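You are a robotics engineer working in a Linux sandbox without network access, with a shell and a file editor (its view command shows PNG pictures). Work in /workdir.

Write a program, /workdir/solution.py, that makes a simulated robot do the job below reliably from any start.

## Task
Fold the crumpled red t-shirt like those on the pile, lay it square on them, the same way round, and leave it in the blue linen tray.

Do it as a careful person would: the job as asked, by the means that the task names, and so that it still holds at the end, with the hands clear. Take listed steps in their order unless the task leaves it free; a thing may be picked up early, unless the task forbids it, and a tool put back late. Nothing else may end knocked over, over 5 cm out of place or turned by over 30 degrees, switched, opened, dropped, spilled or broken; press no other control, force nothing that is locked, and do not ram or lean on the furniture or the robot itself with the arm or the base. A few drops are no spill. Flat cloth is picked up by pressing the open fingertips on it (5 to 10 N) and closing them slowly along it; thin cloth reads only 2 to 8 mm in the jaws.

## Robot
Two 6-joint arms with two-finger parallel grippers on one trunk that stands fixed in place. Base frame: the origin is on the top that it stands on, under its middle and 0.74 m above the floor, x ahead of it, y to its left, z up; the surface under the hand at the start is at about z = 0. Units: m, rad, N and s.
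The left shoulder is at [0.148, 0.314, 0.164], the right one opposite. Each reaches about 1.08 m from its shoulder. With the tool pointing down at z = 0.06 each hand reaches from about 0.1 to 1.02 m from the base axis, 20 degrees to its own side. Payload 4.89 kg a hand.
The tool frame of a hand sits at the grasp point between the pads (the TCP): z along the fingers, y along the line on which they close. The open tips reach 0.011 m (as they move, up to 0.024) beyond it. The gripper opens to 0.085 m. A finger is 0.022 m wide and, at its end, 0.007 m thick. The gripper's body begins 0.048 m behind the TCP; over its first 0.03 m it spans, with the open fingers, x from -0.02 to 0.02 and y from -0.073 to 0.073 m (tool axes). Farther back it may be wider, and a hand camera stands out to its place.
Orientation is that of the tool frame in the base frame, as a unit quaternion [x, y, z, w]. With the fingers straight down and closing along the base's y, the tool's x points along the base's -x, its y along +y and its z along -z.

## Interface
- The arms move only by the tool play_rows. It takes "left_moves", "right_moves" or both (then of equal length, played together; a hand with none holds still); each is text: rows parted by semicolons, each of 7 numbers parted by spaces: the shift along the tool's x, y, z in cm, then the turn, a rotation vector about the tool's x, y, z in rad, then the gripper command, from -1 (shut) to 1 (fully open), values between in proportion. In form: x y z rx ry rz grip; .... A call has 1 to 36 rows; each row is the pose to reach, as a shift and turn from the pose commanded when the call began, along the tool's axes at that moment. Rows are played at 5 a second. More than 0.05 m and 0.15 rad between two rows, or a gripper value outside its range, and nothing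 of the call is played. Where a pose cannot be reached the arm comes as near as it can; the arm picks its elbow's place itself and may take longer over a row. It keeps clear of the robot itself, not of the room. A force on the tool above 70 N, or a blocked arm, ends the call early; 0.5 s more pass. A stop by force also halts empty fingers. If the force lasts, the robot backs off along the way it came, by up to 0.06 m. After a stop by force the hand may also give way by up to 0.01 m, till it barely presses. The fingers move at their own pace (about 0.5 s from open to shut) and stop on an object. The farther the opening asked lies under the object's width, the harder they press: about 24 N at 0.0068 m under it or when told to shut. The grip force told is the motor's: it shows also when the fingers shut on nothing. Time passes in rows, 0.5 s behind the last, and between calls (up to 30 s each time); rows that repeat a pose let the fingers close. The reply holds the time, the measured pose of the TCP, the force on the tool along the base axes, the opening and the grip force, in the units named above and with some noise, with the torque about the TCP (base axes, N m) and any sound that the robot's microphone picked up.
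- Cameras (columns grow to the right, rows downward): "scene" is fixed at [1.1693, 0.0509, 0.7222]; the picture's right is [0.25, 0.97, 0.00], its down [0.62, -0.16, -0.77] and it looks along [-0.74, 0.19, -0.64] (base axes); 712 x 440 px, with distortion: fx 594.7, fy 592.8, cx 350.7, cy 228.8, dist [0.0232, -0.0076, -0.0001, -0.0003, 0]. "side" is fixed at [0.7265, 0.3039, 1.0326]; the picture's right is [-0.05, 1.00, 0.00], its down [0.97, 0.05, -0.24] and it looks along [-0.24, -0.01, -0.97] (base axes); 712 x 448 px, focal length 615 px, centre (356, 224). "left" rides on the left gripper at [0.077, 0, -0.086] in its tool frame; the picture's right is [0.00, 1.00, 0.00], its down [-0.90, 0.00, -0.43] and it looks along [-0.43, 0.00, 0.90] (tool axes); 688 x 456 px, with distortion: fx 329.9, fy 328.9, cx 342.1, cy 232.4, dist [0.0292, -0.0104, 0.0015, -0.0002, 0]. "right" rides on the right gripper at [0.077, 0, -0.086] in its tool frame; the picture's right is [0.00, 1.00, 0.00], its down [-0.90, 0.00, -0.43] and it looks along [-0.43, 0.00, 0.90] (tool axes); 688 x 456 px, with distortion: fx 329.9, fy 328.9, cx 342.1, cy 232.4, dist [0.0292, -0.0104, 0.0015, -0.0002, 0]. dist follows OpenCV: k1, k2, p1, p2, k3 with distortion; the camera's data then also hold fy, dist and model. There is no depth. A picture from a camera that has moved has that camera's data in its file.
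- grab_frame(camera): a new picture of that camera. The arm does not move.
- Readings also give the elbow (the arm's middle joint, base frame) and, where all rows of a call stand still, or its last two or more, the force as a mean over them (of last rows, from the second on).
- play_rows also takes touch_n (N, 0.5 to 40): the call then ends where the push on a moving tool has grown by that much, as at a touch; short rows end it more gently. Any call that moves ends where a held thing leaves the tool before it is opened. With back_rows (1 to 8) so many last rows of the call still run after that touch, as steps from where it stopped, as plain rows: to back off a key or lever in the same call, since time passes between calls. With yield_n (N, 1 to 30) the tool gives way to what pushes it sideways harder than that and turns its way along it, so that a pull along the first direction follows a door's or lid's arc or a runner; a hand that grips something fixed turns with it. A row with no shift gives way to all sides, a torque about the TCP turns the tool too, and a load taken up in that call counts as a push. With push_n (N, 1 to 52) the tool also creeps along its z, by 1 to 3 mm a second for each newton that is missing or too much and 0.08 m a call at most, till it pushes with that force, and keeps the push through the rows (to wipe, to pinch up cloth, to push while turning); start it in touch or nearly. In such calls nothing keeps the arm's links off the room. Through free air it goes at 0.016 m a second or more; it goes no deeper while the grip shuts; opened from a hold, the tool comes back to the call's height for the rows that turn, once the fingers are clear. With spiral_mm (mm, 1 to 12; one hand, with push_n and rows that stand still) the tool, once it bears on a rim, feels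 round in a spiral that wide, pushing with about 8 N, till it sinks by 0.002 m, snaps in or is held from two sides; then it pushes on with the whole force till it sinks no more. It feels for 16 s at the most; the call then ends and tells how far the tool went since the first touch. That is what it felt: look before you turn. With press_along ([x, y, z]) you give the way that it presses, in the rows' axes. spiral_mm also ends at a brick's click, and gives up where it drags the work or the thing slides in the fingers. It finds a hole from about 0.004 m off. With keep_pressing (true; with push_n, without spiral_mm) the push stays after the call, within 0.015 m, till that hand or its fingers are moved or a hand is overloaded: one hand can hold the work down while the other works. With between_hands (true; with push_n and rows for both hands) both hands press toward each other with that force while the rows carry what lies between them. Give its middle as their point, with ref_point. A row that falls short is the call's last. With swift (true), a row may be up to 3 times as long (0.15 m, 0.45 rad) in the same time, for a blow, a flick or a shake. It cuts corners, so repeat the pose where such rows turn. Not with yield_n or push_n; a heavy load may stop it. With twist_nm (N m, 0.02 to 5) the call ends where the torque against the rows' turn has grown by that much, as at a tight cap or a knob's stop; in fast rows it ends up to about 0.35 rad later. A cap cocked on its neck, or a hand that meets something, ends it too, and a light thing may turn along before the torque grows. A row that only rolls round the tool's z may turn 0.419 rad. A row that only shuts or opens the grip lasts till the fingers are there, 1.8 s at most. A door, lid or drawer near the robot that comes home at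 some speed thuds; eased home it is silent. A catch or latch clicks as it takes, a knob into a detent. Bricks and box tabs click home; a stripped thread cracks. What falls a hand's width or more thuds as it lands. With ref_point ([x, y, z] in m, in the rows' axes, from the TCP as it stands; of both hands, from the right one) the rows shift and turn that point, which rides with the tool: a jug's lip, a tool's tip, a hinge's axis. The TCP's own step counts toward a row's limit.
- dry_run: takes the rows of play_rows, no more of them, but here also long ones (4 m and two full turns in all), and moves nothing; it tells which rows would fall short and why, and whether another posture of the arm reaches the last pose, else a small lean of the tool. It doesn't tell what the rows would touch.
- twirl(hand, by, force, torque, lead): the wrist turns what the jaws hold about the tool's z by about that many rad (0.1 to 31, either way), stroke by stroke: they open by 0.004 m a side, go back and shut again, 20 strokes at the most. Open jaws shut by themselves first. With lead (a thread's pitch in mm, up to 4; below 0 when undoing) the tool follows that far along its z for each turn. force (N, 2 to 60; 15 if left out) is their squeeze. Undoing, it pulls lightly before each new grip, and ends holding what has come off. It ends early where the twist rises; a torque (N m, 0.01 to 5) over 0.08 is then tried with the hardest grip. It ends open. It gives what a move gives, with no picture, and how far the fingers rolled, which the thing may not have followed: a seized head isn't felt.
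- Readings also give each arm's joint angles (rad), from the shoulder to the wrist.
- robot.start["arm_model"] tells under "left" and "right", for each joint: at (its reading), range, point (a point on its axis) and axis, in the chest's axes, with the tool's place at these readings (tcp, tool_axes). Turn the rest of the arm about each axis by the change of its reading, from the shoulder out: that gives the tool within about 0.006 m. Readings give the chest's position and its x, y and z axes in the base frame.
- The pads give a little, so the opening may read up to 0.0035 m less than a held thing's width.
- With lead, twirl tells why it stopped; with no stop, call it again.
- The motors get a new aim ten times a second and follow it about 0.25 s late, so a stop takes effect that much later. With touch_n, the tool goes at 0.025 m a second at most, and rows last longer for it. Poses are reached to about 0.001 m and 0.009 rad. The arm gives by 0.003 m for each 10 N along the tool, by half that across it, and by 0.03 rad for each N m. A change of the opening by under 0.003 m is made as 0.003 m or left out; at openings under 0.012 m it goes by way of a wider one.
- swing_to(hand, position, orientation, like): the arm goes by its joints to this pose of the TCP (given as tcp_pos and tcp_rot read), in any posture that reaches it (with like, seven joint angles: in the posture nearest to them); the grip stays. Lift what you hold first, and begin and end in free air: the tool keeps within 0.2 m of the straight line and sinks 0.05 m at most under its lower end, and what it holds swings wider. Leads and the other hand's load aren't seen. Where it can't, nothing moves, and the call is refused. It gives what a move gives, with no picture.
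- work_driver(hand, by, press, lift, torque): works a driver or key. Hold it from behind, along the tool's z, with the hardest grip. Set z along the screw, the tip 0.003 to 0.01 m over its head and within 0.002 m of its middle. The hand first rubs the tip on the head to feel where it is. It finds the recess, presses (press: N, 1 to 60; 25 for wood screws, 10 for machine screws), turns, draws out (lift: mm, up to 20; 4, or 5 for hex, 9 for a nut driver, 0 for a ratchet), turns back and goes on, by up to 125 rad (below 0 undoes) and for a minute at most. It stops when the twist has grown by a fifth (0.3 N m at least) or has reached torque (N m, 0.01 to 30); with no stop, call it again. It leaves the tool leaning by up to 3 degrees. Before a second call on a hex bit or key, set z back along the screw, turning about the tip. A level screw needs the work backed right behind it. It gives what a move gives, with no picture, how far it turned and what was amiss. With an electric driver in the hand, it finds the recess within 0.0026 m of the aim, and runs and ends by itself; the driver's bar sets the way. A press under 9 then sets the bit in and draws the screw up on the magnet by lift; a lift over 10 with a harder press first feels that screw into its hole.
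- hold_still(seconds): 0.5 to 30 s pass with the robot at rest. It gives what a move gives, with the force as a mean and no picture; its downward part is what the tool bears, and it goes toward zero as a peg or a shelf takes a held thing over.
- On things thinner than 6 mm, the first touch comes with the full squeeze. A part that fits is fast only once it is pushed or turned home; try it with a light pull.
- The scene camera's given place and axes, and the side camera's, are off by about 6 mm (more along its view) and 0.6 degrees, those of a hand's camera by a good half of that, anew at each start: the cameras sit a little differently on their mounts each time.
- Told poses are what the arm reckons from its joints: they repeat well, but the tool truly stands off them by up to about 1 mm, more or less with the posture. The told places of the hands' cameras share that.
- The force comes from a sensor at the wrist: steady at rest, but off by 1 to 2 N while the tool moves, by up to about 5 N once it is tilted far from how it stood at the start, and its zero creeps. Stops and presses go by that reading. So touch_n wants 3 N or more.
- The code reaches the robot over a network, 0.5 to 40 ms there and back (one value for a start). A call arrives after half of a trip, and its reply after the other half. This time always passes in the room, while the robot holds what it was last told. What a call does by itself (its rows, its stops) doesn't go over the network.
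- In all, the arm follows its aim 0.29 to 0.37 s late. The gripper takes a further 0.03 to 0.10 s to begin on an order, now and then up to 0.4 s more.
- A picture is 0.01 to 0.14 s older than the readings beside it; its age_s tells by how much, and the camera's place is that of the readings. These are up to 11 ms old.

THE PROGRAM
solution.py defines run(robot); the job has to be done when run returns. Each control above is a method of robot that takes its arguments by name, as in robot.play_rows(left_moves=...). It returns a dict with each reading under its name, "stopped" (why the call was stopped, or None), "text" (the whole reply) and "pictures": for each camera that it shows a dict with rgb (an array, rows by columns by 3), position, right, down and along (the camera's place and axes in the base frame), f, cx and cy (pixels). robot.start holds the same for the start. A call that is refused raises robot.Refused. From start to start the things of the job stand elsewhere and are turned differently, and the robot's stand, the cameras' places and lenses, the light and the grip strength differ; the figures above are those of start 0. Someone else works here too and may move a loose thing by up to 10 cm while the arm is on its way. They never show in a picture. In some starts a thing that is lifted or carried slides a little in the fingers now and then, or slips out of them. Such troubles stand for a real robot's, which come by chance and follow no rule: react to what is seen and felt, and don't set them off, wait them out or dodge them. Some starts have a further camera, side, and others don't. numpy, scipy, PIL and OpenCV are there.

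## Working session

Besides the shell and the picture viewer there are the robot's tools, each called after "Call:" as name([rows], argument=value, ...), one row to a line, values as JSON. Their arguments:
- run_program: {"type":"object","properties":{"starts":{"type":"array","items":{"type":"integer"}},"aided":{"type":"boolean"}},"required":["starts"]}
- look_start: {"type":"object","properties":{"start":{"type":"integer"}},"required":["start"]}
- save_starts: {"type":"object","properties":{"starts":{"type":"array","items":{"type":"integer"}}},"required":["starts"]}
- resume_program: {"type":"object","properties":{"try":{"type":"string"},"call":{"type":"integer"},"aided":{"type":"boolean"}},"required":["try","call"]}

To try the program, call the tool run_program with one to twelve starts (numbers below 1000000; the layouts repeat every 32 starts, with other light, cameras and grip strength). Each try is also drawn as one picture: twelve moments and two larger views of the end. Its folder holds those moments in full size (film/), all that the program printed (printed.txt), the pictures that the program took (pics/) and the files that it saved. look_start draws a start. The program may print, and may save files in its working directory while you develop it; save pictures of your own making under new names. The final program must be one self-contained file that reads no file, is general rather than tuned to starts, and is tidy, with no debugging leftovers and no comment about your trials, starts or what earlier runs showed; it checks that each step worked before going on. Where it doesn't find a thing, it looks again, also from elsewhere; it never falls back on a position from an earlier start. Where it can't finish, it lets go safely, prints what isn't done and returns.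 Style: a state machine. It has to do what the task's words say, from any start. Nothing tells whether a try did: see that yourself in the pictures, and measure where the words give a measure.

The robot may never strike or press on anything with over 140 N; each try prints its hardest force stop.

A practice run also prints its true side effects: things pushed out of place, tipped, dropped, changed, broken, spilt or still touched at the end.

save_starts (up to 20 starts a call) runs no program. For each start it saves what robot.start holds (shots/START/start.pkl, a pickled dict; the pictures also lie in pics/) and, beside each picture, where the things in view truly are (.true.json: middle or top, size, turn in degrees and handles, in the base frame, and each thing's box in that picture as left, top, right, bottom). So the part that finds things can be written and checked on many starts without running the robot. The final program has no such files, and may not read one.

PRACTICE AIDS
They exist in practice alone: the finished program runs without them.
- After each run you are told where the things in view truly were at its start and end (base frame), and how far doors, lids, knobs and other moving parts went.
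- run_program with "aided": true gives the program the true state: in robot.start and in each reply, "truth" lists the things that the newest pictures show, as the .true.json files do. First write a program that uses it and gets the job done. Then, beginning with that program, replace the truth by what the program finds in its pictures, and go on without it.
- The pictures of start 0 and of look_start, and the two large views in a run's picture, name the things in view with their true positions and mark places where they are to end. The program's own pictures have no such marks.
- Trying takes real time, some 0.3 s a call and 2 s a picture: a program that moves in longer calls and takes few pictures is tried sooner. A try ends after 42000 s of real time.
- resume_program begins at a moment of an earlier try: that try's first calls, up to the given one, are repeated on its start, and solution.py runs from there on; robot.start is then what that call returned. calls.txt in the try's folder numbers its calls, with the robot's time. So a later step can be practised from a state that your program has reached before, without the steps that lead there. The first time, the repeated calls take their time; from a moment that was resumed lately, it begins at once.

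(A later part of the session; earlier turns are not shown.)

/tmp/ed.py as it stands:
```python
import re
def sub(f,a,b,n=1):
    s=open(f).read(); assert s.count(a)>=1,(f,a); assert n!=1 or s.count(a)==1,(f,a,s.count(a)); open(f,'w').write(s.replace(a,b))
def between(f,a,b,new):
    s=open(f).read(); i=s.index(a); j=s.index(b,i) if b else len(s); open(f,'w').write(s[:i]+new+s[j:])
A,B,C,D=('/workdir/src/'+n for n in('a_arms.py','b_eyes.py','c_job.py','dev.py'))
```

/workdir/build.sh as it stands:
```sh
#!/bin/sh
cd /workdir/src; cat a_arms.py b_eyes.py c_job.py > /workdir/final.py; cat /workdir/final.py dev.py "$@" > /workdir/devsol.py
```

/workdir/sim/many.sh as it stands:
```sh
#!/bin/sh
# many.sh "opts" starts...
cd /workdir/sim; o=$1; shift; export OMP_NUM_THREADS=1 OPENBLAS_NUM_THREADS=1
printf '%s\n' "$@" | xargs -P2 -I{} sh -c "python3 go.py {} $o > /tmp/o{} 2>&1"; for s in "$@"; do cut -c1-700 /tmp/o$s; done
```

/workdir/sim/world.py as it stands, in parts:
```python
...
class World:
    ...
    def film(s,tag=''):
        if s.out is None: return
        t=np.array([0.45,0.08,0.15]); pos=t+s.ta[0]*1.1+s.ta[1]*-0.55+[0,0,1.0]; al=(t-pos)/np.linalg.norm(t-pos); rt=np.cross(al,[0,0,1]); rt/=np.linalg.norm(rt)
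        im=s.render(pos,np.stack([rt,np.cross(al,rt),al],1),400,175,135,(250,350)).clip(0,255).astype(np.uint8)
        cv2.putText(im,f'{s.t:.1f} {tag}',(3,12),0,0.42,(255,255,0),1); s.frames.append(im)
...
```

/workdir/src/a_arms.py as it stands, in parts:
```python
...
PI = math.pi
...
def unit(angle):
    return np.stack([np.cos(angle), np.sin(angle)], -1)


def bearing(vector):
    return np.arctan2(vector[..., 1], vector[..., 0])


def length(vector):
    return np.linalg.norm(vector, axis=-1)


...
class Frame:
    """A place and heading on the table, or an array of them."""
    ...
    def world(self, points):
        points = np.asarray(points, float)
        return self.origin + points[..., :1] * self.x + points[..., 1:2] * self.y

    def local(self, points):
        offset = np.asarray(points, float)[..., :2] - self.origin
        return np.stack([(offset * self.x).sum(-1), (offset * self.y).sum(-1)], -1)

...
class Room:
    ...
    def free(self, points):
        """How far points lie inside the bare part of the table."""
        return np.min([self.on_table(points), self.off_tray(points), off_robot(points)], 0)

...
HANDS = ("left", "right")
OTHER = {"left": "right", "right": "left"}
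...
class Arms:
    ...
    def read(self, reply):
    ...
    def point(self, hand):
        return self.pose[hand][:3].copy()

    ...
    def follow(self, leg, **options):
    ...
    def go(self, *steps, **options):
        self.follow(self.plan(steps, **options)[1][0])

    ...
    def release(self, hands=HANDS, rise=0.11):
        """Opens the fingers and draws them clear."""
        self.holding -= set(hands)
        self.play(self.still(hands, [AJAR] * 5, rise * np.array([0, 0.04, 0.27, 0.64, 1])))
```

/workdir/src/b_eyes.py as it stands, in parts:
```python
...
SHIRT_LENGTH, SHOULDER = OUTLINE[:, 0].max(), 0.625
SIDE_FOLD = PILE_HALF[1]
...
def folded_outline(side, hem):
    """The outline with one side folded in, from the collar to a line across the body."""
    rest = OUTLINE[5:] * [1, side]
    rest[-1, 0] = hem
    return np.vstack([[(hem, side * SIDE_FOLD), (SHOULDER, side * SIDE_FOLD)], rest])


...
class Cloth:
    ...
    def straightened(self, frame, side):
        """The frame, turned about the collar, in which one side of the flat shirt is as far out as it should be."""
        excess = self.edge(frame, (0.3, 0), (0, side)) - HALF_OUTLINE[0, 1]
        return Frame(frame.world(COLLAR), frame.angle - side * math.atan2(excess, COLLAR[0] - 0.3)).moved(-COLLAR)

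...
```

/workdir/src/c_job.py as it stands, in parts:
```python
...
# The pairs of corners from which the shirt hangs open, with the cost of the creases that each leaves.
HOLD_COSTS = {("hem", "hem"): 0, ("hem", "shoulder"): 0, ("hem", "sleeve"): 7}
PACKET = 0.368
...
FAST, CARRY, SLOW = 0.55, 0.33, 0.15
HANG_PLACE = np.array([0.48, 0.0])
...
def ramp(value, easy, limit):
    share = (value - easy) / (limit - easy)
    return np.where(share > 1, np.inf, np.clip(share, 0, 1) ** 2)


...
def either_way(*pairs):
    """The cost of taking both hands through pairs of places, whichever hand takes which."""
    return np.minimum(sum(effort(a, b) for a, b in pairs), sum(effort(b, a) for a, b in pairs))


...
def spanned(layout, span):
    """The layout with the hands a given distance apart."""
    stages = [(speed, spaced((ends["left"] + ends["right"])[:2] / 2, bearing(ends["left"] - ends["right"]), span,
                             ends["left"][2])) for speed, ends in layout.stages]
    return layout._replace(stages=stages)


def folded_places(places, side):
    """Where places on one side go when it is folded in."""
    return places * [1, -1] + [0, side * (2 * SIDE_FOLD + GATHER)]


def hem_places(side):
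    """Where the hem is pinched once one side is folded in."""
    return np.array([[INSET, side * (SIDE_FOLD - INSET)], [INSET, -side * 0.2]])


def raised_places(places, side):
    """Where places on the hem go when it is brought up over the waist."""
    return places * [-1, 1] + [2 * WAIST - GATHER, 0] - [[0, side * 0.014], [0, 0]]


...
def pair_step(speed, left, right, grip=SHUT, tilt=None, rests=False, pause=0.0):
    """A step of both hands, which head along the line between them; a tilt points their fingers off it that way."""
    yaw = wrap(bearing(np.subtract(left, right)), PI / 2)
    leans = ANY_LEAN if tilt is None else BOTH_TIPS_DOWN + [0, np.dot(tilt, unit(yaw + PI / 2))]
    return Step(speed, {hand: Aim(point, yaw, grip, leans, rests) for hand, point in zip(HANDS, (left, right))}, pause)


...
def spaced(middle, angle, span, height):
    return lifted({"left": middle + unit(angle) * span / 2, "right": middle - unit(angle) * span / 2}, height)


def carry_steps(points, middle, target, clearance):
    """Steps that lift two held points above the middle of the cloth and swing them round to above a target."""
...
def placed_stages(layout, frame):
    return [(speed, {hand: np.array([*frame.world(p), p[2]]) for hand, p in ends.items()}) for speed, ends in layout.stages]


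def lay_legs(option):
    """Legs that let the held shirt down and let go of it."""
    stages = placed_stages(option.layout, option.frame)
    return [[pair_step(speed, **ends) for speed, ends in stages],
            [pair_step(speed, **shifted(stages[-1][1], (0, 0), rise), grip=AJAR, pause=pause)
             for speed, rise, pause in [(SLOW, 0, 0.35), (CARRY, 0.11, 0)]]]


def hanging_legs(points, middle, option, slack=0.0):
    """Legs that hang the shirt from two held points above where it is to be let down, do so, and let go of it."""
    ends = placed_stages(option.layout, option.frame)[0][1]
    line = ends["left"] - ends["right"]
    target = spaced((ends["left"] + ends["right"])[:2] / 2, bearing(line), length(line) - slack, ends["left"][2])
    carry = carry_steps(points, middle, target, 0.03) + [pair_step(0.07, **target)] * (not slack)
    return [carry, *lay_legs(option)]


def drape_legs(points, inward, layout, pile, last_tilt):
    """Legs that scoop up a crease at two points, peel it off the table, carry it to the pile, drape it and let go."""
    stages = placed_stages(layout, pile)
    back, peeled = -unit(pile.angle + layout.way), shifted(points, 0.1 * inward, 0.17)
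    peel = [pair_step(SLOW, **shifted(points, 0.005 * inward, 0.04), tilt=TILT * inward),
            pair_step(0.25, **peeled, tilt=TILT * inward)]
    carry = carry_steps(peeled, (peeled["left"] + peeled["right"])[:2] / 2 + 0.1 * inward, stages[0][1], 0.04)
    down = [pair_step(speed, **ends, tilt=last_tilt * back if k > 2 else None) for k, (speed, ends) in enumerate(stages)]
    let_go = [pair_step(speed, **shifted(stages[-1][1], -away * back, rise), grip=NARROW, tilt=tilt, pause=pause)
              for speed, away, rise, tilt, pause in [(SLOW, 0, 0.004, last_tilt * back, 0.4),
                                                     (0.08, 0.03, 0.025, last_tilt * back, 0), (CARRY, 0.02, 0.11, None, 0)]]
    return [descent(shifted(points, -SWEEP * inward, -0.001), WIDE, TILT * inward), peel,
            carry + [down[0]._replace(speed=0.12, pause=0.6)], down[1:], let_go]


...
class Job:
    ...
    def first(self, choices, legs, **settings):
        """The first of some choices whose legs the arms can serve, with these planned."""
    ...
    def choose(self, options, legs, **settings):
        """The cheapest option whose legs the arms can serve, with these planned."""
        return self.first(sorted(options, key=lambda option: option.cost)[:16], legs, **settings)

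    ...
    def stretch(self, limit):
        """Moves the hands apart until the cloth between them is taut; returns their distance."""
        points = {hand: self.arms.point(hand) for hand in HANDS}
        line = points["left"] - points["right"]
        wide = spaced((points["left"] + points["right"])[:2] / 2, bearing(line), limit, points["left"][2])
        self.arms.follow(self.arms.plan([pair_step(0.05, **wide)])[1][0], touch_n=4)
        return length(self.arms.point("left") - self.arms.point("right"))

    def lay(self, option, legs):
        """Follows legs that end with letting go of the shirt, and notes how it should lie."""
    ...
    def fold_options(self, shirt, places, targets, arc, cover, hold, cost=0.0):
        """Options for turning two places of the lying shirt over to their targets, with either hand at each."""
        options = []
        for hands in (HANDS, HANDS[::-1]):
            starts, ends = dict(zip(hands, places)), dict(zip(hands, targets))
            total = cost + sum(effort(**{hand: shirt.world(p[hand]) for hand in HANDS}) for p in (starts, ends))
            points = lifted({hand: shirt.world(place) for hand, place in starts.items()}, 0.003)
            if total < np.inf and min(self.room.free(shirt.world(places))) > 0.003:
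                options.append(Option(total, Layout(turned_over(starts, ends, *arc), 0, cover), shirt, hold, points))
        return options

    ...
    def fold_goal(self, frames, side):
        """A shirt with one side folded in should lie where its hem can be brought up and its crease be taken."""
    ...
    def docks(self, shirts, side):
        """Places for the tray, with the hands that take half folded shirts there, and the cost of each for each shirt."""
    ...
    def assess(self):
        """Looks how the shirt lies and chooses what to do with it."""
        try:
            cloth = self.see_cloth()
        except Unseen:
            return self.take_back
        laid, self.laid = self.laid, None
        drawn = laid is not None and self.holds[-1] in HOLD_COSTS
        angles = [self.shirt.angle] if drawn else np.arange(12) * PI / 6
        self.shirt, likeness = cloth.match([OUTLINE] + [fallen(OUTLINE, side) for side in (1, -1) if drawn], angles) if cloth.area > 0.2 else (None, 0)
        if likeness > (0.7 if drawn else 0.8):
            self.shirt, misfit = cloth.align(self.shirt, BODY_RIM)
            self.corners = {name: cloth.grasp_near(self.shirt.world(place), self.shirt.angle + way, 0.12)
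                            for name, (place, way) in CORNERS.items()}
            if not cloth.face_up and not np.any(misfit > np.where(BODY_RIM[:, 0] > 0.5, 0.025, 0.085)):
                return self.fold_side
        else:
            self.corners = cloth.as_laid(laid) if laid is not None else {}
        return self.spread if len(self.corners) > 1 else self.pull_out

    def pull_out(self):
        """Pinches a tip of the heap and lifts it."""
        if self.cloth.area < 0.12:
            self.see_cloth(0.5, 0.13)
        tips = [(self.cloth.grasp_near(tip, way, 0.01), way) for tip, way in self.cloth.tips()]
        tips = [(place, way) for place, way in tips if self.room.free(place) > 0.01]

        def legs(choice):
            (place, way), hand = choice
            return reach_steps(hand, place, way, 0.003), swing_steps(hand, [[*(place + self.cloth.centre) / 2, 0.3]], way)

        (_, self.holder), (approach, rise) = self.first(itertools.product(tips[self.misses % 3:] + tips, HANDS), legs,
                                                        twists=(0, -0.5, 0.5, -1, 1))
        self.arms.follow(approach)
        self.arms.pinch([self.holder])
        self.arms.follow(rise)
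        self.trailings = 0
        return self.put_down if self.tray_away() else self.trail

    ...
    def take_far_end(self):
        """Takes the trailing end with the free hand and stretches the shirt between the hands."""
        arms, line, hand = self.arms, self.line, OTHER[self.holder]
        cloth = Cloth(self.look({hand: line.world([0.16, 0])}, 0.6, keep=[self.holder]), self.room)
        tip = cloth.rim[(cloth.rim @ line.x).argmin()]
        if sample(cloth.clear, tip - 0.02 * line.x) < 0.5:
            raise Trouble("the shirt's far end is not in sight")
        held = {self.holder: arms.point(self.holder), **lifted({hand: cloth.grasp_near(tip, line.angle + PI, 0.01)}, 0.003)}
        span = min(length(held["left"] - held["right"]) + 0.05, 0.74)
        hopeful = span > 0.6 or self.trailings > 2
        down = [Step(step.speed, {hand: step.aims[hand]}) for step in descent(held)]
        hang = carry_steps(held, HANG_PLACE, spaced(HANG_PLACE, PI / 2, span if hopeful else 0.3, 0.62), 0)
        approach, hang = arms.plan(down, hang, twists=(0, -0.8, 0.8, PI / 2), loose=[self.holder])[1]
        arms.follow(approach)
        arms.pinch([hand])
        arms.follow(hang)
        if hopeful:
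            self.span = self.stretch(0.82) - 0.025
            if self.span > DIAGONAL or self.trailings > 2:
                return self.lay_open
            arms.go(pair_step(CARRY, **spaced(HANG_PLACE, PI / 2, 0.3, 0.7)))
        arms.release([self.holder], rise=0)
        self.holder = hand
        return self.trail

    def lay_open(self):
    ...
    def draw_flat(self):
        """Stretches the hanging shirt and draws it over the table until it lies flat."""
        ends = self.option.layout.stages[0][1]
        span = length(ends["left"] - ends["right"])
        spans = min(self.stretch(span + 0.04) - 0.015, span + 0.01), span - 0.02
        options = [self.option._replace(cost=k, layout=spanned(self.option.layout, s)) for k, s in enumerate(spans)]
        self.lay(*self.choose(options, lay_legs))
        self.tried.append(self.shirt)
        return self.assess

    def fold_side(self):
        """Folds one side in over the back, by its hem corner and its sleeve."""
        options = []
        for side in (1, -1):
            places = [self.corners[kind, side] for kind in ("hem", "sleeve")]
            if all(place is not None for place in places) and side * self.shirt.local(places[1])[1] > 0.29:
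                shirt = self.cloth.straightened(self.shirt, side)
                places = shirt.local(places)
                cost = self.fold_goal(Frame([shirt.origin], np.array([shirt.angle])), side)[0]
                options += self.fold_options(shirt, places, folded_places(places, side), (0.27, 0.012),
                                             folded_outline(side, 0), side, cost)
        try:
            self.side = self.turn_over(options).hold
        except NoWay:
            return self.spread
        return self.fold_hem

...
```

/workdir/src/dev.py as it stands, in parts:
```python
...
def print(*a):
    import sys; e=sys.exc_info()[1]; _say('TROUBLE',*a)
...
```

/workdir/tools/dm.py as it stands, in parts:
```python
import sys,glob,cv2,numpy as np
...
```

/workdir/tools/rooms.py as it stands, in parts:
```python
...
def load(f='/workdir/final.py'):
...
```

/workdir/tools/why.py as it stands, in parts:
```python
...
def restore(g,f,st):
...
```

View /workdir/view/o.jpg

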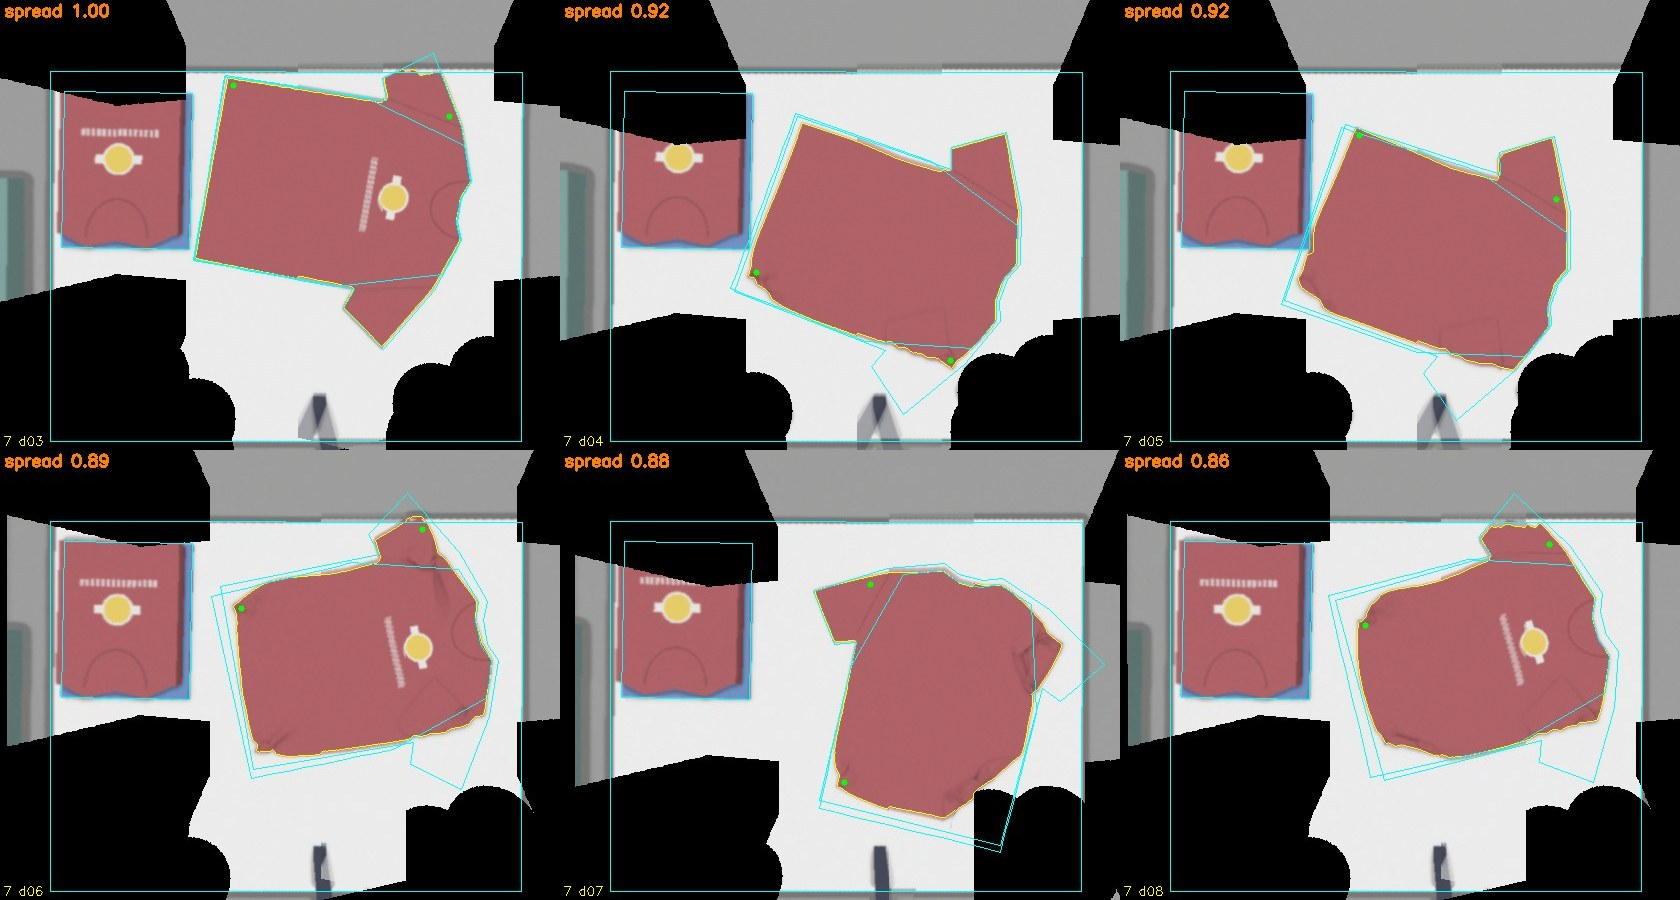

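```bash
cd /workdir; ./build.sh; cat tools/rooms.py | head -30; cat > /tmp/f.py <<'EOF'
import sys; sys.path.insert(0,'/workdir/tools'); from replay import *
g=load(); globals().update({k:v for k,v in g.items() if not k.startswith('__')})
job,r,S=restore(g,sys.argv[1],int(sys.argv[2])); self=job
for side in(1,-1):
    places=[self.corners[k,side] for k in('hem','sleeve')]
    if any(p is None for p in places): continue
    shirt=self.cloth.straightened(self.shirt,side); P=shirt.local(places); print(side,P,np.array(places),shirt.world(folded_places(P,side)))
    fr=Frame([shirt.origin],np.array([shirt.angle])); hem=hem_places(side); hem,raised=(fr.world(p[:,None]) for p in(hem,raised_places(hem,side)))
    top=fr.world(np.array([[SHIRT_LENGTH,0.07],[SHIRT_LENGTH,-0.07],[SHOULDER,side*SIDE_FOLD],[SHOULDER,-side*SIDE_FOLD]])[:,None])
    print('goal',self.fold_goal(fr,side),'either',either_way(hem,raised),hem.ravel(),raised.ravel(),'free',self.room.free(hem).ravel(),self.room.free(top).ravel(),'docks',self.docks(fr,side)[1].ravel())
    print([o.cost for o in self.fold_options(shirt,P,folded_places(P,side),(0.27,0.012),folded_outline(side,0),side,0)])
EOF
python3 /tmp/f.py sim/out/7/s017_fold_side.pkl 7; python3 /tmp/f.py sim/out/7/s044_fold_side.pkl 7
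```

```text
import pickle,json,glob,math,numpy as np,cv2,sys
def load(f='/workdir/final.py'):
    g={}; exec(compile(open(f).read(),f,'exec'),g); return g
class Rb:
    class Refused(Exception): pass
def job_for(g,st):
    rg=np.random.default_rng(st); base=pickle.load(open(f'/workdir/shots/{st%32}/start.pkl','rb'))
    th=sum([json.load(open(x))['things'] for x in glob.glob(f'/workdir/shots/{st%32}/pics/*.true.json')],[])
    p=max([x for x in th if x['name']=='folded staff t-shirt'],key=lambda x:x['centre'][2]); F=g['Frame']
    r=Rb(); r.start=base; j=g['Job'](r); T=F([0,0],-math.pi/4 if p['yaw']<70 else 0.); u,w=T.local(p['centre'][:2])
    far=u+(rg.uniform(0.215,0.27) if p["yaw"]>70 else rg.uniform(0.255,0.295)); far=max(far,0.77) if p['yaw']>70 else far; left=w+rg.uniform(0.175,0.19)
    j.room.table=T.moved([far-0.465,left-0.59]); j.room.table_half=np.array([0.465,0.59]); j.room.tray=j.home=j.pile=F(p['centre'][:2],math.radians(p['yaw']-90)); return j
def px(p): p=np.asarray(p); return np.stack([(0.85-p[...,1])*220,(0.95-p[...,0])*220],-1).round().astype(np.int32)
def draw(g,j,tag=''):
    im=np.full((270,350,3),90,np.uint8); r=j.room
    cv2.fillPoly(im,[px(r.table.world(g['box'](r.table_half)))],(230,230,230)); cv2.fillPoly(im,[px(r.tray.world(g['box'](g['TRAY_HALF'])))],(200,120,60))
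    for c,rad in(((0,0),.05),((.06,.42),.075),((.06,-.42),.075)): cv2.circle(im,tuple(map(int,px(c))),int(rad*220),(0,0,0),-1)
    cv2.putText(im,tag,(3,14),0,0.45,(0,255,255),1); return im
def show(ims,cols=4):
    ims=ims+[ims[0]*0]*(-len(ims)%cols); cv2.imwrite('/workdir/view/o.jpg',np.vstack([np.hstack(ims[i:i+cols]) for i in range(0,len(ims),cols)]))
1 [[0.048 0.228]
 [0.519 0.352]] [[ 0.647  0.184]
 [ 0.62  -0.302]] [[ 0.507  0.229]
 [ 0.244 -0.181]]
goal [inf] either [inf] [0.556 0.243 0.249 0.342] [ 0.388 -0.231  0.094 -0.136] free [0.079 0.101] [0.166 0.091 0.167 0.098] docks [   inf    inf    inf    inf    inf    inf 16.625 11.674  7.787  4.869  3.233  3.137    inf    inf    inf    inf]
[np.float64(0.1450449027399684)]
1 [[0.075 0.181]
 [0.518 0.348]] [[0.142 0.087]
 [0.611 0.142]] [[ 0.129  0.035]
 [ 0.517 -0.234]]
goal [inf] either [inf] [ 0.074  0.045 -0.005 -0.269] [ 0.557 -0.091  0.482 -0.391] free [0.036 0.084] [0.121 0.155 0.128 0.146] docks [   inf    inf    inf    inf    inf    inf 16.828 11.877  7.99   5.076  4.313    inf    inf    inf    inf    inf]
[]
```

```bash
cd /workdir; cat > /tmp/e2.py <<'EOF'
exec(open('/tmp/ed.py').read())
sub(C,'''    share = (value - easy) / (limit - easy)
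    return np.where(share > 1, np.inf, np.clip(share, 0, 1) ** 2)
''','''    """A cost that begins at an easy value, grows steeply near a limit and has no bound a little beyond it."""
    square = np.maximum((value - easy) / (limit - easy), 0) ** 2
    return np.where(square > 1.5, np.inf, square + 2 * square * square * square)
''')
sub(C,"if total < np.inf and min(self.room.free(shirt.world(places))) > 0.003:","if min(self.room.free(shirt.world(places))) > 0.003:")
sub(C,"cost = self.fold_goal(Frame([shirt.origin], np.array([shirt.angle])), side)[0]","cost = min(self.fold_goal(Frame([shirt.origin], np.array([shirt.angle])), side)[0], 99)")
EOF
python3 /tmp/e2.py; ./build.sh; cat tools/pl.py; rm -f view/o.jpg; time python3 tools/pl.py 0 1 2 3 5 6 7 8 10 11 12 13
```

```text
import sys,time,itertools; sys.path.insert(0,'/workdir/tools'); from rooms import *
g=load(); ims=[]
def put(j,tag,opts,outline,dock=False):
    im=draw(g,j,tag+(f' {opts[0].cost:.1f}' if opts else ' -'))
    if opts:
        o=opts[0]; F=o.frame; cv2.polylines(im,[px(F.world(outline))],True,(0,0,200),2)
        for h,cc in(('left',(0,200,0)),('right',(0,140,255))):
            P=px([F.world(p[h]) for _,p in o.layout.stages]); cv2.polylines(im,[P],False,cc,1); cv2.circle(im,tuple(map(int,P[-1])),3,cc,-1)
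        if dock:
            F1=g['Frame']([F.origin],np.array([F.angle])); t=''
            for side in(1,-1): t+=f' {side}:{j.fold_goal(F1,side)[0]:.1f}'
            side=-dock[0][1]; d,c=j.docks(F,side); D,hs=d[c.argmin()]; cv2.polylines(im,[px(D.world(g['box'](g['TRAY_HALF'])))],True,(200,60,0),1); cv2.putText(im,f'{hs[0]} {c.min():.1f} {t} flat {j.flat_goal(F1,dock)[0]:.1f}',(3,262),0,0.42,(0,255,255),1)
            cv2.polylines(im,[px(F.world(g['folded_outline'](side,g['WAIST'])))],True,(200,0,200),1)
    ims.append(im)
for a in sys.argv[1:]:
    st,*b=a.split(':'); st=int(st); j=job_for(g,st); j.room.tray=j.home.moved([-float(b[0]),-float(b[1]) if len(b)>1 else 0]) if b else j.home; j.span=0.76; t=time.time()
    put(j,f'{st} diag',sorted([o for L in g['rough_layouts'](0.76) for o in g['placements'](L,j.room,j.diagonal_goal)],key=lambda o:o.cost),np.array([[0,.38],[0,-.38],[-.42,-.12],[-.42,.12]]))
    j.finals={c:g['placements'](g['flat_layout'](c),j.room,lambda f:j.flat_goal(f,c)) for c in itertools.permutations(g['CORNERS'],2) if g['hold_of'](c)}
    for c,o in j.finals.items():
        if g['hold_of'](c)==('hem','shoulder'): put(j,f'L={c[0][0]} {c[0][1]}',o,g['OUTLINE'],c)
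    print(st,round(time.time()-t,1),end='; ')
show(ims,5)
0 1.8; 1 1.7; 2 1.7; 3 1.8; 5 1.8; 6 1.9; 7 1.8; 8 1.7; 10 1.9; 11 2.0; 12 1.8; 13 1.7; 
real	0m22.257s
user	0m22.122s
sys	0m0.297s
```

View /workdir/view/o.jpg

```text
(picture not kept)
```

```bash
cd /workdir; sed -i 's/("hem", "sleeve"): 7}/("hem", "sleeve"): 10}/' src/c_job.py; ./build.sh; time sim/many.sh "states=26 max_miss=3 every=9" 7 8 12 1
```

```text
7 93s t=171 (np.False_, 'tray 0.000 edges(near far right left) [  9.9 -17.8  78.1 -42.7] fill 0.25 neck [-0.019 -0.359  0.002] up True top 0.045') []
   survey pull_out trail take_far_end lay_open assess spread draw_flat [draw_flat: the arms cannot make the move] recover put_down make_room assess pull_out trail take_far_end trail take_far_end trail take_far_end lay_open assess pull_out trail take_far_end lay_open assess
8 141s t=181 (np.False_, 'tray 0.000 edges(near far right left) [-16.9   9.8  84.4 -88.2] fill 0.00 neck [ 0.125 -0.844  0.003] up True top 0.290') [(147.5, 'slip left 26 N'), (147.5, 'slip right 26 N')]
   survey pull_out trail take_far_end trail take_far_end trail take_far_end lay_open assess pull_out trail take_far_end trail take_far_end trail take_far_end lay_open assess spread [spread: the cloth slipped out of the left and the right hand] recover assess pull_out trail take_far_end trail
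12 108s t=170 (np.False_, 'tray 0.000 edges(near far right left) [ 12.7 -11.8  57.7 -56.3] fill 0.12 neck [-0.076 -0.433  0.003] up True top 0.065') [(78.3, 'slip left 25 N'), (78.3, 'slip right 26 N'), (165.8, 'slip left 25 N'), (165.8, 'slip right 25 N'), (166.3, 'unreach right [ 0.27 -0.21  0.74] -0.022 q1=0.06 q2=0.16 q3=0.04 s5=0.96 q6=-0.44 r=0.29')]
   survey pull_out trail take_far_end trail take_far_end lay_open assess spread draw_flat assess spread [spread: the cloth slipped out of the left and the right hand] recover assess pull_out trail take_far_end trail take_far_end trail take_far_end lay_open assess spread [spread: the cloth slipped out of the left and the right hand] recover assess
1 120s t=172 (np.False_, 'tray 0.000 edges(near far right left) [ 31.7 -18.8  67.4 -58.3] fill 0.07 neck [-0.298 -0.495  0.003] up False top 0.054') [(67.1, 'HIT arms -0.005'), (80.5, 'slip left 25 N'), (80.5, 'slip right 25 N')]
   survey pull_out trail take_far_end trail take_far_end lay_open assess spread draw_flat assess spread [spread: the cloth slipped out of the left and the right hand] recover assess pull_out trail take_far_end trail take_far_end trail take_far_end lay_open assess spread draw_flat assess
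real	4m22.818s
user	7m38.748s
sys	0m3.133s
```

```bash
cd /workdir; rm -f view/o.jpg; python3 tools/dm.py 4 430 sim/out/{7,8,12,1}/d*_spread.jpg; for s in 12 1; do grep -A4 "STATE spread" sim/out/$s/log.txt | cut -c1-200 | head -16; done;  grep -A6 "STATE spread" sim/out/7/log.txt | cut -c1-200
```

```text
   35s t= 54.5 #31 STATE spread
   39s t= 57.4 #32   play  | [0.328, 0.207, 0.027] F[0.2, 0.2, 0.6] g0.0425 | [0.641, -0.09, 0.025] F[-0.3, -0.0, 0.3] g0.0425
   39s t= 59.1 #33   play  | [0.328, 0.207, 0.027] F[-0.5, -0.7, -0.4] g0.003 | [0.641, -0.09, 0.025] F[-0.1, 0.3, 0.4] g0.003
   41s t= 63.4 #34   play  | [0.79, 0.227, 0.671] F[0.7, -3.5, -0.8] g0.003 | [0.91, -0.285, 0.665] F[-1.0, 4.2, -0.3] g0.003
   41s t= 63.4 #34 STATE draw_flat
--
   46s t= 72.5 #40 STATE spread
   49s t= 75.2 #41   play  | [0.646, -0.333, 0.028] F[0.5, 1.1, -0.7] g0.0425 | [0.354, -0.45, 0.028] F[-0.3, 0.6, -0.1] g0.0425
   49s t= 76.9 #42   play  | [0.646, -0.333, 0.027] F[0.0, 0.6, 0.4] g0.003 | [0.354, -0.45, 0.027] F[-0.1, 0.4, -0.0] g0.003
   51s t= 78.8 #43   play  | [0.652, -0.154, 0.446] F[0.2, 0.7, -0.8] g0.0 | [0.24, -0.324, 0.45] F[-0.0, -0.2, 0.4] g0.0 STOP the held thing left the tool
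   51s t= 78.8 #43 TROUBLE spread: the cloth slipped out of the left and the right hand
--
   95s t=158.8 #84 STATE spread
  102s t=161.7 #85   play  | [0.633, -0.191, 0.025] F[-0.3, 0.1, -0.5] g0.0425 | [0.345, -0.422, 0.028] F[-0.3, -0.2, 0.0] g0.0425
  102s t=163.4 #86   play  | [0.633, -0.191, 0.025] F[-0.4, 1.1, 0.2] g0.003 | [0.345, -0.422, 0.027] F[-0.0, 0.4, 0.1] g0.003
  104s t=166.3 #87   play  | [0.683, 0.051, 0.669] F[0.3, 0.2, -0.6] g0.0 | [0.26, -0.189, 0.678] F[1.2, 0.4, -0.4] g0.0 STOP the held thing left the tool
   34s t= 56.2 #31 STATE spread
   41s t= 58.7 #32   play  | [0.665, 0.003, 0.025] F[-1.0, -0.8, -0.2] g0.0425 | [0.356, -0.379, 0.027] F[-0.2, -0.3, -0.3] g0.0425
   41s t= 60.4 #33   play  | [0.665, 0.003, 0.025] F[-0.2, -0.2, -0.4] g0.003 | [0.356, -0.379, 0.027] F[0.0, -0.0, -0.4] g0.003
   43s t= 65.1 #34   play  | [0.814, 0.208, 0.667] F[-0.9, 1.2, -1.5] g0.003 | [0.358, 0.375, 0.664] F[0.4, 0.0, 0.1] g0.003
   43s t= 65.1 #34 STATE draw_flat
--
   48s t= 74.2 #40 STATE spread
   52s t= 77.3 #41   play  | [0.271, 0.134, 0.025] F[0.3, 0.1, 0.7] g0.0425 | [0.131, -0.186, 0.028] F[0.1, -0.1, 0.1] g0.0425
   52s t= 79.0 #42   play  | [0.271, 0.134, 0.025] F[-0.0, -0.7, 0.5] g0.003 | [0.131, -0.186, 0.027] F[0.1, -0.3, 0.4] g0.003
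   54s t= 81.0 #43   play  | [0.446, 0.106, 0.452] F[0.5, 0.3, -0.2] g0.0 | [0.265, -0.309, 0.452] F[0.3, -0.7, -0.1] g0.0 STOP the held thing left the tool
   54s t= 81.0 #43 TROUBLE spread: the cloth slipped out of the left and the right hand
--
   99s t=153.9 #80 STATE spread
  106s t=156.8 #81   play  | [0.256, 0.171, 0.027] F[1.2, 0.1, -0.6] g0.0425 | [0.56, -0.184, 0.025] F[0.1, 0.1, 0.3] g0.0425
  107s t=158.5 #82   play  | [0.256, 0.171, 0.027] F[0.6, -0.1, -0.2] g0.003 | [0.56, -0.184, 0.025] F[0.0, 0.2, -0.2] g0.003
  111s t=162.8 #83   play  | [0.7, 0.356, 0.674] F[0.6, -1.3, -0.8] g0.003 | [0.882, -0.126, 0.664] F[-0.7, 1.5, -1.4] g0.003
   22s t= 40.8 #24 STATE spread
   25s t= 44.9 #25   play  | [0.628, 0.097, 0.027] F[0.0, 0.1, -0.3] g0.0425 | [0.134, 0.131, 0.028] F[-0.5, -0.0, -0.7] g0.0425
   25s t= 46.6 #26   play  | [0.628, 0.097, 0.027] F[-0.1, 0.2, 0.7] g0.003 | [0.134, 0.131, 0.027] F[0.2, -0.3, -0.8] g0.003
   27s t= 52.2 #27   play  | [0.38, 0.351, 0.677] F[0.0, -0.6, -0.9] g0.003 | [0.817, 0.097, 0.664] F[-0.3, 0.3, -0.9] g0.003
   27s t= 52.2 #27 STATE draw_flat
   27s t= 52.2 #27 TROUBLE draw_flat: the arms cannot make the move
   27s t= 52.2 #27 STATE recover
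```

View /workdir/view/o.jpg

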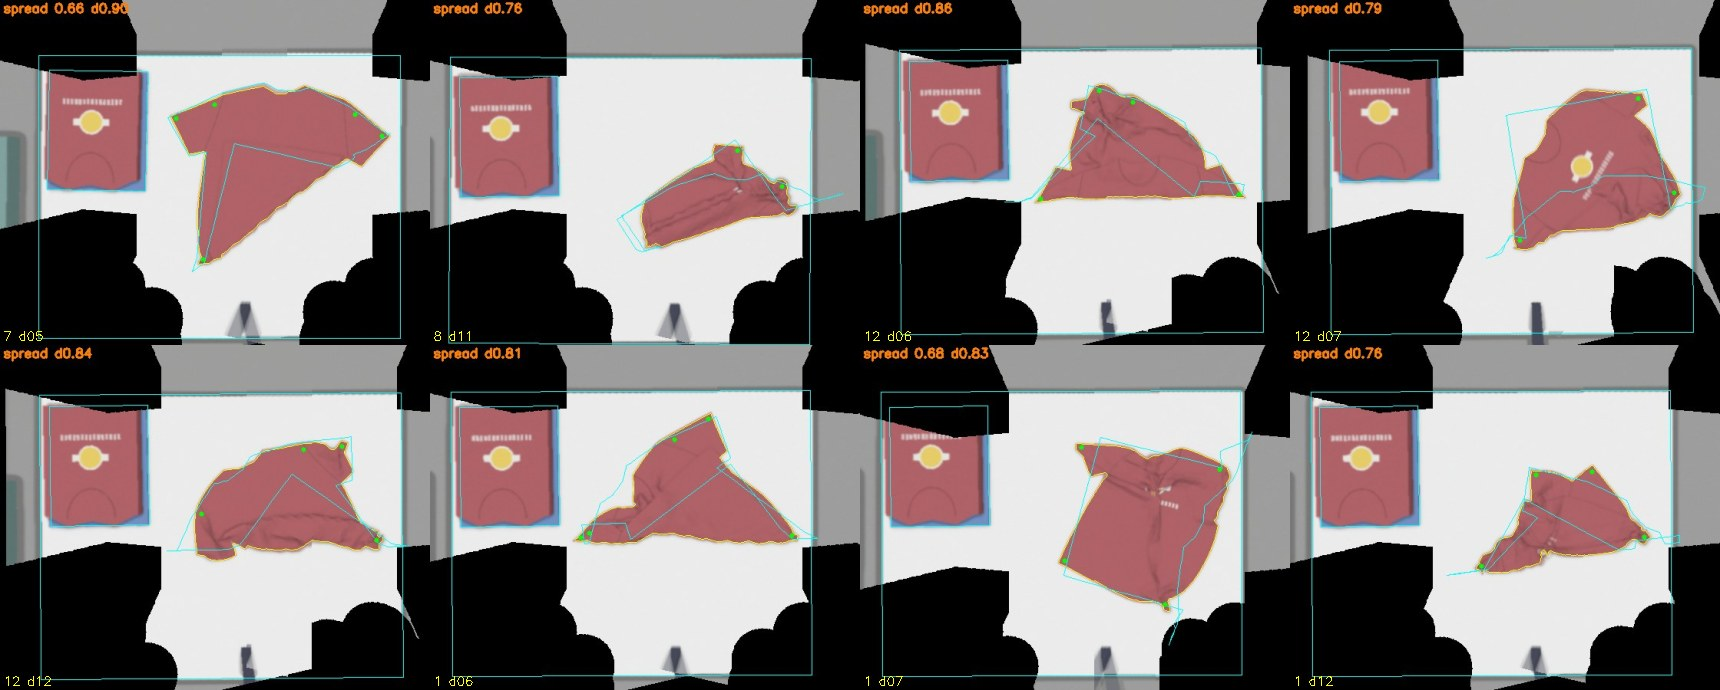

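```bash
cd /workdir; cat > /tmp/e3.py <<'EOF'
exec(open('/tmp/ed.py').read())
between(C,"def hanging_legs(","def drape_legs(",'''def hanging_legs(points, middle, option, slack=0.0):
    """Legs that hang the shirt from two held points above where it is to be let down, do so, and let go of it.

    The hands get no farther apart on the way there than they are at first.
    """
    ends = placed_stages(option.layout, option.frame)[0][1]
    line = ends["left"] - ends["right"]
    span = min(length(line) - slack, length(points["left"] - points["right"]) + 0.01)
    target = spaced((ends["left"] + ends["right"])[:2] / 2, bearing(line), span, ends["left"][2])
    carry = carry_steps(points, middle, target, 0.03) + [pair_step(0.07, **target)] * (not slack)
    return [carry, *lay_legs(option)]


''')
between(C,"        points = {hand: self.arms.point(hand) for hand in HANDS}\n        line = points","        return length(self.arms.point(\"left\") - self.arms.point(\"right\"))",'''        left, right = map(self.arms.point, HANDS)
        angle = bearing(left - right)

        def legs(aside):
            return [[pair_step(0.05, **spaced((left + right)[:2] / 2 + aside * unit(angle), angle, limit, left[2]))]]

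        self.arms.follow(self.first((0, 0.025, -0.025, 0.05, -0.05), legs)[1][0], touch_n=4)
''')
sub(C,'''        spans = min(self.stretch(span + 0.04) - 0.015, span + 0.01), span - 0.02
        options = [self.option._replace(cost=k, layout=spanned(self.option.layout, s)) for k, s in enumerate(spans)]
        self.lay(*self.choose(options, lay_legs))
''','''        taut = min(self.stretch(span + 0.04) - 0.015, span + 0.01)
        if taut < span - 0.11:
            return self.let_hang("left")
        options = [self.option._replace(layout=spanned(self.option.layout, width)) for width in (taut, taut - 0.025)]
        self.lay(*self.first(options, lay_legs))
''')
sub(C,'''            arms.go(pair_step(CARRY, **spaced(HANG_PLACE, PI / 2, 0.3, 0.7)))
        arms.release([self.holder], rise=0)
        self.holder = hand
        return self.trail
''','''        return self.let_hang(hand)

    def let_hang(self, hand):
        """Leaves the shirt that both hands hold to one of them."""
        arms = self.arms
        line = arms.point("left") - arms.point("right")
        if length(line) > 0.33:
            arms.go(pair_step(CARRY, **spaced(HANG_PLACE, bearing(line), 0.3, 0.7)))
        arms.release([OTHER[hand]], rise=0)
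        self.holder = hand
        return self.trail
''')
sub(C,"        self.arms.follow(rise)\n        self.trailings = 0\n","        self.arms.follow(rise)\n")
sub(C,"        laid, self.laid = self.laid, None\n","        laid, self.laid, self.trailings = self.laid, None, 0\n")
EOF
python3 /tmp/e3.py; ./build.sh; time sim/many.sh "states=20 max_miss=3 every=9 'flat=(0.5,-0.06,-100,-1)'" 7 8; for s in 7 8; do grep flaws sim/out/$s/log.txt; done; grep -h -A3 "STATE draw_flat" runs/012*/log.txt | cut -c1-200 | grep -v truth
```

```text
7 79s t=129 (np.False_, 'tray 0.015 edges(near far right left) [  0.7 -10.4  45.  -52.2] fill 0.40 neck [-0.169 -0.537  0.002] up True top 0.089') [(55.1, 'HIT box2 left -0.000 at [0.57 0.52 0.02]')]
   survey assess spread draw_flat assess fold_side fold_hem measure fetch_tray drape check [check: sticking out] take_back put_down make_room assess pull_out trail take_far_end [take_far_end: the shirt is not in sight] recover put_down
8 79s t=124 (np.False_, 'tray 0.012 edges(near far right left) [  0.8 -15.5  49.5 -56.1] fill 0.20 neck [-0.076 -0.494  0.003] up False top 0.085') []
   survey assess spread draw_flat assess fold_side fold_hem measure fetch_tray drape check [check: off the middle] take_back put_down make_room assess pull_out trail take_far_end [take_far_end: the shirt is not in sight] recover put_down
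   39s t= 80.3 #58   flaws {'sticking out': 1.66, 'off the middle': 1.56, 'too far along': 0.66}
   34s t= 74.3 #52   flaws {'sticking out': 1.68, 'off the middle': 1.8, 'too far along': 0.81}
 3231s t=130.2 #64 STATE draw_flat
 3298s t=132.8 #65   play touch_n | [0.47, 0.444, 0.676] F[-4.3, -2.9, -0.3] g0.0032 | [-0.009, 0.136, 0.672] F[3.9, 2.8, 0.4] g0.0032 STOP stopped in row 4 (left hand): the force on the tool changed 
 3412s t=137.0 #67   play  | [0.791, -0.106, 0.036] F[-1.7, -1.4, 1.3] g0.0032 | [0.319, -0.399, 0.033] F[1.3, 1.3, 0.9] g0.0032
 3450s t=138.6 #69   play  | [0.787, -0.107, 0.142] F[-0.3, -1.1, 0.9] g0.043 | [0.318, -0.4, 0.141] F[0.7, -0.4, 0.4] g0.043
--
 2671s t=105.4 #52 STATE draw_flat
 2733s t=107.6 #53   play touch_n | [0.566, 0.372, 0.675] F[-4.5, -1.8, -0.2] g0.004 | [0.051, 0.13, 0.672] F[3.2, 0.7, -0.1] g0.0032 STOP stopped in row 4 (right hand): the force on the tool changed 
 2845s t=111.4 #55   play  | [0.808, -0.216, 0.032] F[-3.5, -0.8, 2.0] g0.004 | [0.316, -0.443, 0.031] F[2.1, 1.8, 4.4] g0.0032
 2891s t=112.9 #57   play  | [0.809, -0.214, 0.139] F[-1.0, -1.0, 0.6] g0.0428 | [0.316, -0.444, 0.141] F[1.6, -0.4, -0.2] g0.0424
--
 2117s t= 78.2 #39 STATE draw_flat
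 2178s t= 81.2 #40   play touch_n | [0.902, 0.101, 0.663] F[-1.3, -4.7, -2.1] g0.0057 | [0.678, -0.446, 0.673] F[0.1, 1.9, 0.4] g0.0032 STOP stopped in row 4 (right hand): the force on the tool change
 2292s t= 85.3 #42   play  | [0.339, 0.328, 0.032] F[0.0, 0.0, 0.0] g0.0057 | [0.121, -0.182, 0.031] F[0.6, -0.3, 3.4] g0.0032
 2338s t= 87.0 #44   play  | [0.337, 0.33, 0.143] F[-0.2, 0.4, -1.0] g0.0424 | [0.121, -0.183, 0.139] F[-1.1, -0.3, 0.9] g0.0433
--
 2934s t=107.2 #52 STATE draw_flat
 2996s t=109.9 #53   play touch_n | [0.425, 0.372, 0.676] F[2.5, -2.3, -0.7] g0.0056 | [0.875, -0.013, 0.663] F[-3.3, 2.7, -3.1] g0.0032 STOP stopped in row 5 (left hand): the force on the tool change
 3148s t=114.8 #55   play  | [0.05, -0.137, 0.036] F[1.3, -1.2, 0.8] g0.0053 | [0.484, -0.485, 0.035] F[-0.9, -0.4, 0.7] g0.0032
 3192s t=116.3 #57   play  | [0.051, -0.134, 0.141] F[0.2, -1.0, 0.3] g0.0423 | [0.485, -0.486, 0.144] F[-0.3, -0.2, -0.1] g0.0432
real	1m20.394s
user	2m35.877s
sys	0m1.915s
```

```bash
cd /workdir; sed -n '/STATE take_back/,$p' sim/out/8/log.txt | cut -c1-190; python3 - <<'EOF'
import cv2; im=cv2.imread('/workdir/sim/out/8/film.jpg'); print(im.shape); cv2.imwrite('/workdir/view/o.jpg',im[-500:])
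EOF
```

```text
   34s t= 74.3 #52 STATE take_back
   36s t= 76.8 #53   play  | [0.434, 0.169, 0.115] F[0.1, 0.2, -0.2] g0.0425 | [0.4, -0.42, 0.446] F[-0.6, -0.3, 0.3] g0.085
   37s t= 79.2 #54   play touch_n | [0.434, 0.169, 0.068] F[0.2, 0.7, -0.5] g0.0425 | [0.4, -0.42, 0.446] F[-0.5, 0.3, 0.0] g0.085
   38s t= 80.9 #55   play  | [0.434, 0.169, 0.068] F[-0.3, 0.3, 0.5] g0.003 | [0.4, -0.42, 0.446] F[-0.3, 0.2, -0.4] g0.085
   39s t= 82.2 #56   play  | [0.434, 0.169, 0.322] F[-0.3, -0.1, -1.0] g0.003 | [0.4, -0.42, 0.446] F[-0.0, 0.0, -0.1] g0.085
   39s t= 82.2 #56 STATE put_down
   42s t= 86.7 #57   play  | [0.473, -0.164, 0.16] F[-0.0, -0.2, 0.2] g0.003 | [0.4, -0.42, 0.446] F[0.0, -0.2, -0.7] g0.085
   44s t= 88.2 #58   play  | [0.441, -0.132, 0.26] F[-0.1, 0.1, -0.4] g0.0425 | [0.4, -0.42, 0.446] F[0.2, -0.1, -0.3] g0.085
   44s t= 88.2 #58 STATE make_room
   46s t= 90.1 #59   play  | [0.533, 0.231, 0.528] F[0.1, 0.8, -0.1] g0.085 | [0.4, -0.42, 0.446] F[0.3, -0.0, 0.5] g0.085
   46s t= 90.1 #60   tray (0.533,0.249,0.8) seen 1.00
   47s t= 90.8 #61   play  | [0.533, 0.229, 0.528] F[0.2, -0.0, -0.3] g0.085 | [0.4, -0.42, 0.446] F[-0.1, 0.1, -0.2] g0.085
   47s t= 90.8 #62   tray (0.533,0.249,180.8) seen 1.00
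   49s t= 92.7 #63   play  | [0.536, 0.06, 0.07] F[-0.6, 0.0, 0.0] g0.0595 | [0.4, -0.42, 0.446] F[-0.1, 0.1, 0.0] g0.085
   51s t= 95.1 #64   play touch_n | [0.536, 0.065, 0.022] F[0.0, -1.2, -0.1] g0.0595 | [0.4, -0.42, 0.446] F[-0.3, 0.1, 0.1] g0.085
   55s t= 99.6 #65   play  | [0.532, 0.317, 0.21] F[0.0, -0.1, -0.0] g0.0595 | [0.4, -0.42, 0.446] F[0.5, -0.2, 0.0] g0.085
   56s t=100.9 #66   play  | [0.529, 0.52, 0.528] F[0.1, 0.5, 0.4] g0.085 | [0.4, -0.42, 0.446] F[-0.4, -0.4, 0.2] g0.085
   56s t=100.9 #67   tray (0.528,0.528,1.0) seen 1.00
   56s t=100.9 #67 STATE assess
   57s t=102.6 #68   play  | [0.48, 0.056, 0.579] F[0.5, -0.5, -0.2] g0.085 | [0.48, -0.396, 0.579] F[0.0, 0.5, -0.3] g0.085
   58s t=102.6 #70   cloth area 0.052 hidden 0.0000 up False letters True at [0.437, -0.135]
   59s t=102.6 #70   doubled iou 0.287 pleats 0.011
   59s t=102.6 #70   as_laid {}
   59s t=102.6 #70 STATE pull_out
   60s t=103.5 #71   play  | [0.437, 0.051, 0.399] F[-0.1, -0.2, -0.2] g0.085 | [0.437, -0.322, 0.399] F[0.6, -0.3, 0.0] g0.085
   60s t=103.5 #73   cloth area 0.052 hidden 0.0000 up False letters True at [0.437, -0.136]
   63s t=106.0 #74   play  | [0.512, -0.211, 0.027] F[-0.1, -0.0, -0.7] g0.0425 | [0.4, -0.42, 0.446] F[-0.2, -0.7, 0.1] g0.085
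   64s t=107.7 #75   play  | [0.512, -0.211, 0.027] F[0.6, -0.4, -0.5] g0.003 | [0.4, -0.42, 0.446] F[-0.6, -0.3, 0.4] g0.085
   66s t=109.2 #76   play  | [0.473, -0.17, 0.321] F[-0.6, -0.1, -1.7] g0.003 | [0.4, -0.42, 0.446] F[0.3, -0.2, -0.4] g0.085
   66s t=109.2 #76 STATE trail
   71s t=115.6 #77   play  | [0.835, 0.316, 0.292] F[-0.4, -0.1, -0.8] g0.003 | [0.4, -0.42, 0.446] F[0.3, 0.4, -0.6] g0.085
   71s t=115.6 #77 STATE take_far_end
   72s t=117.3 #78   play  | [0.835, 0.316, 0.292] F[-0.4, 0.2, -1.2] g0.003 | [0.407, -0.069, 0.499] F[-0.1, 0.7, 0.7] g0.085
   72s t=117.3 #79 TROUBLE take_far_end: the shirt is not in sight
   72s t=117.3 #79 STATE recover
   72s t=117.3 #79 STATE put_down
   77s t=122.2 #80   play  | [0.475, -0.006, 0.161] F[-0.5, 0.2, 1.0] g0.003 | [0.4, -0.42, 0.446] F[0.5, -0.2, 0.4] g0.085
   79s t=123.7 #81   play  | [0.449, 0.014, 0.266] F[-0.1, -0.5, 0.3] g0.0425 | [0.4, -0.42, 0.446] F[-0.3, -1.0, 0.3] g0.085
   79s t=123.7 #81 END
(750, 2100, 3)
```

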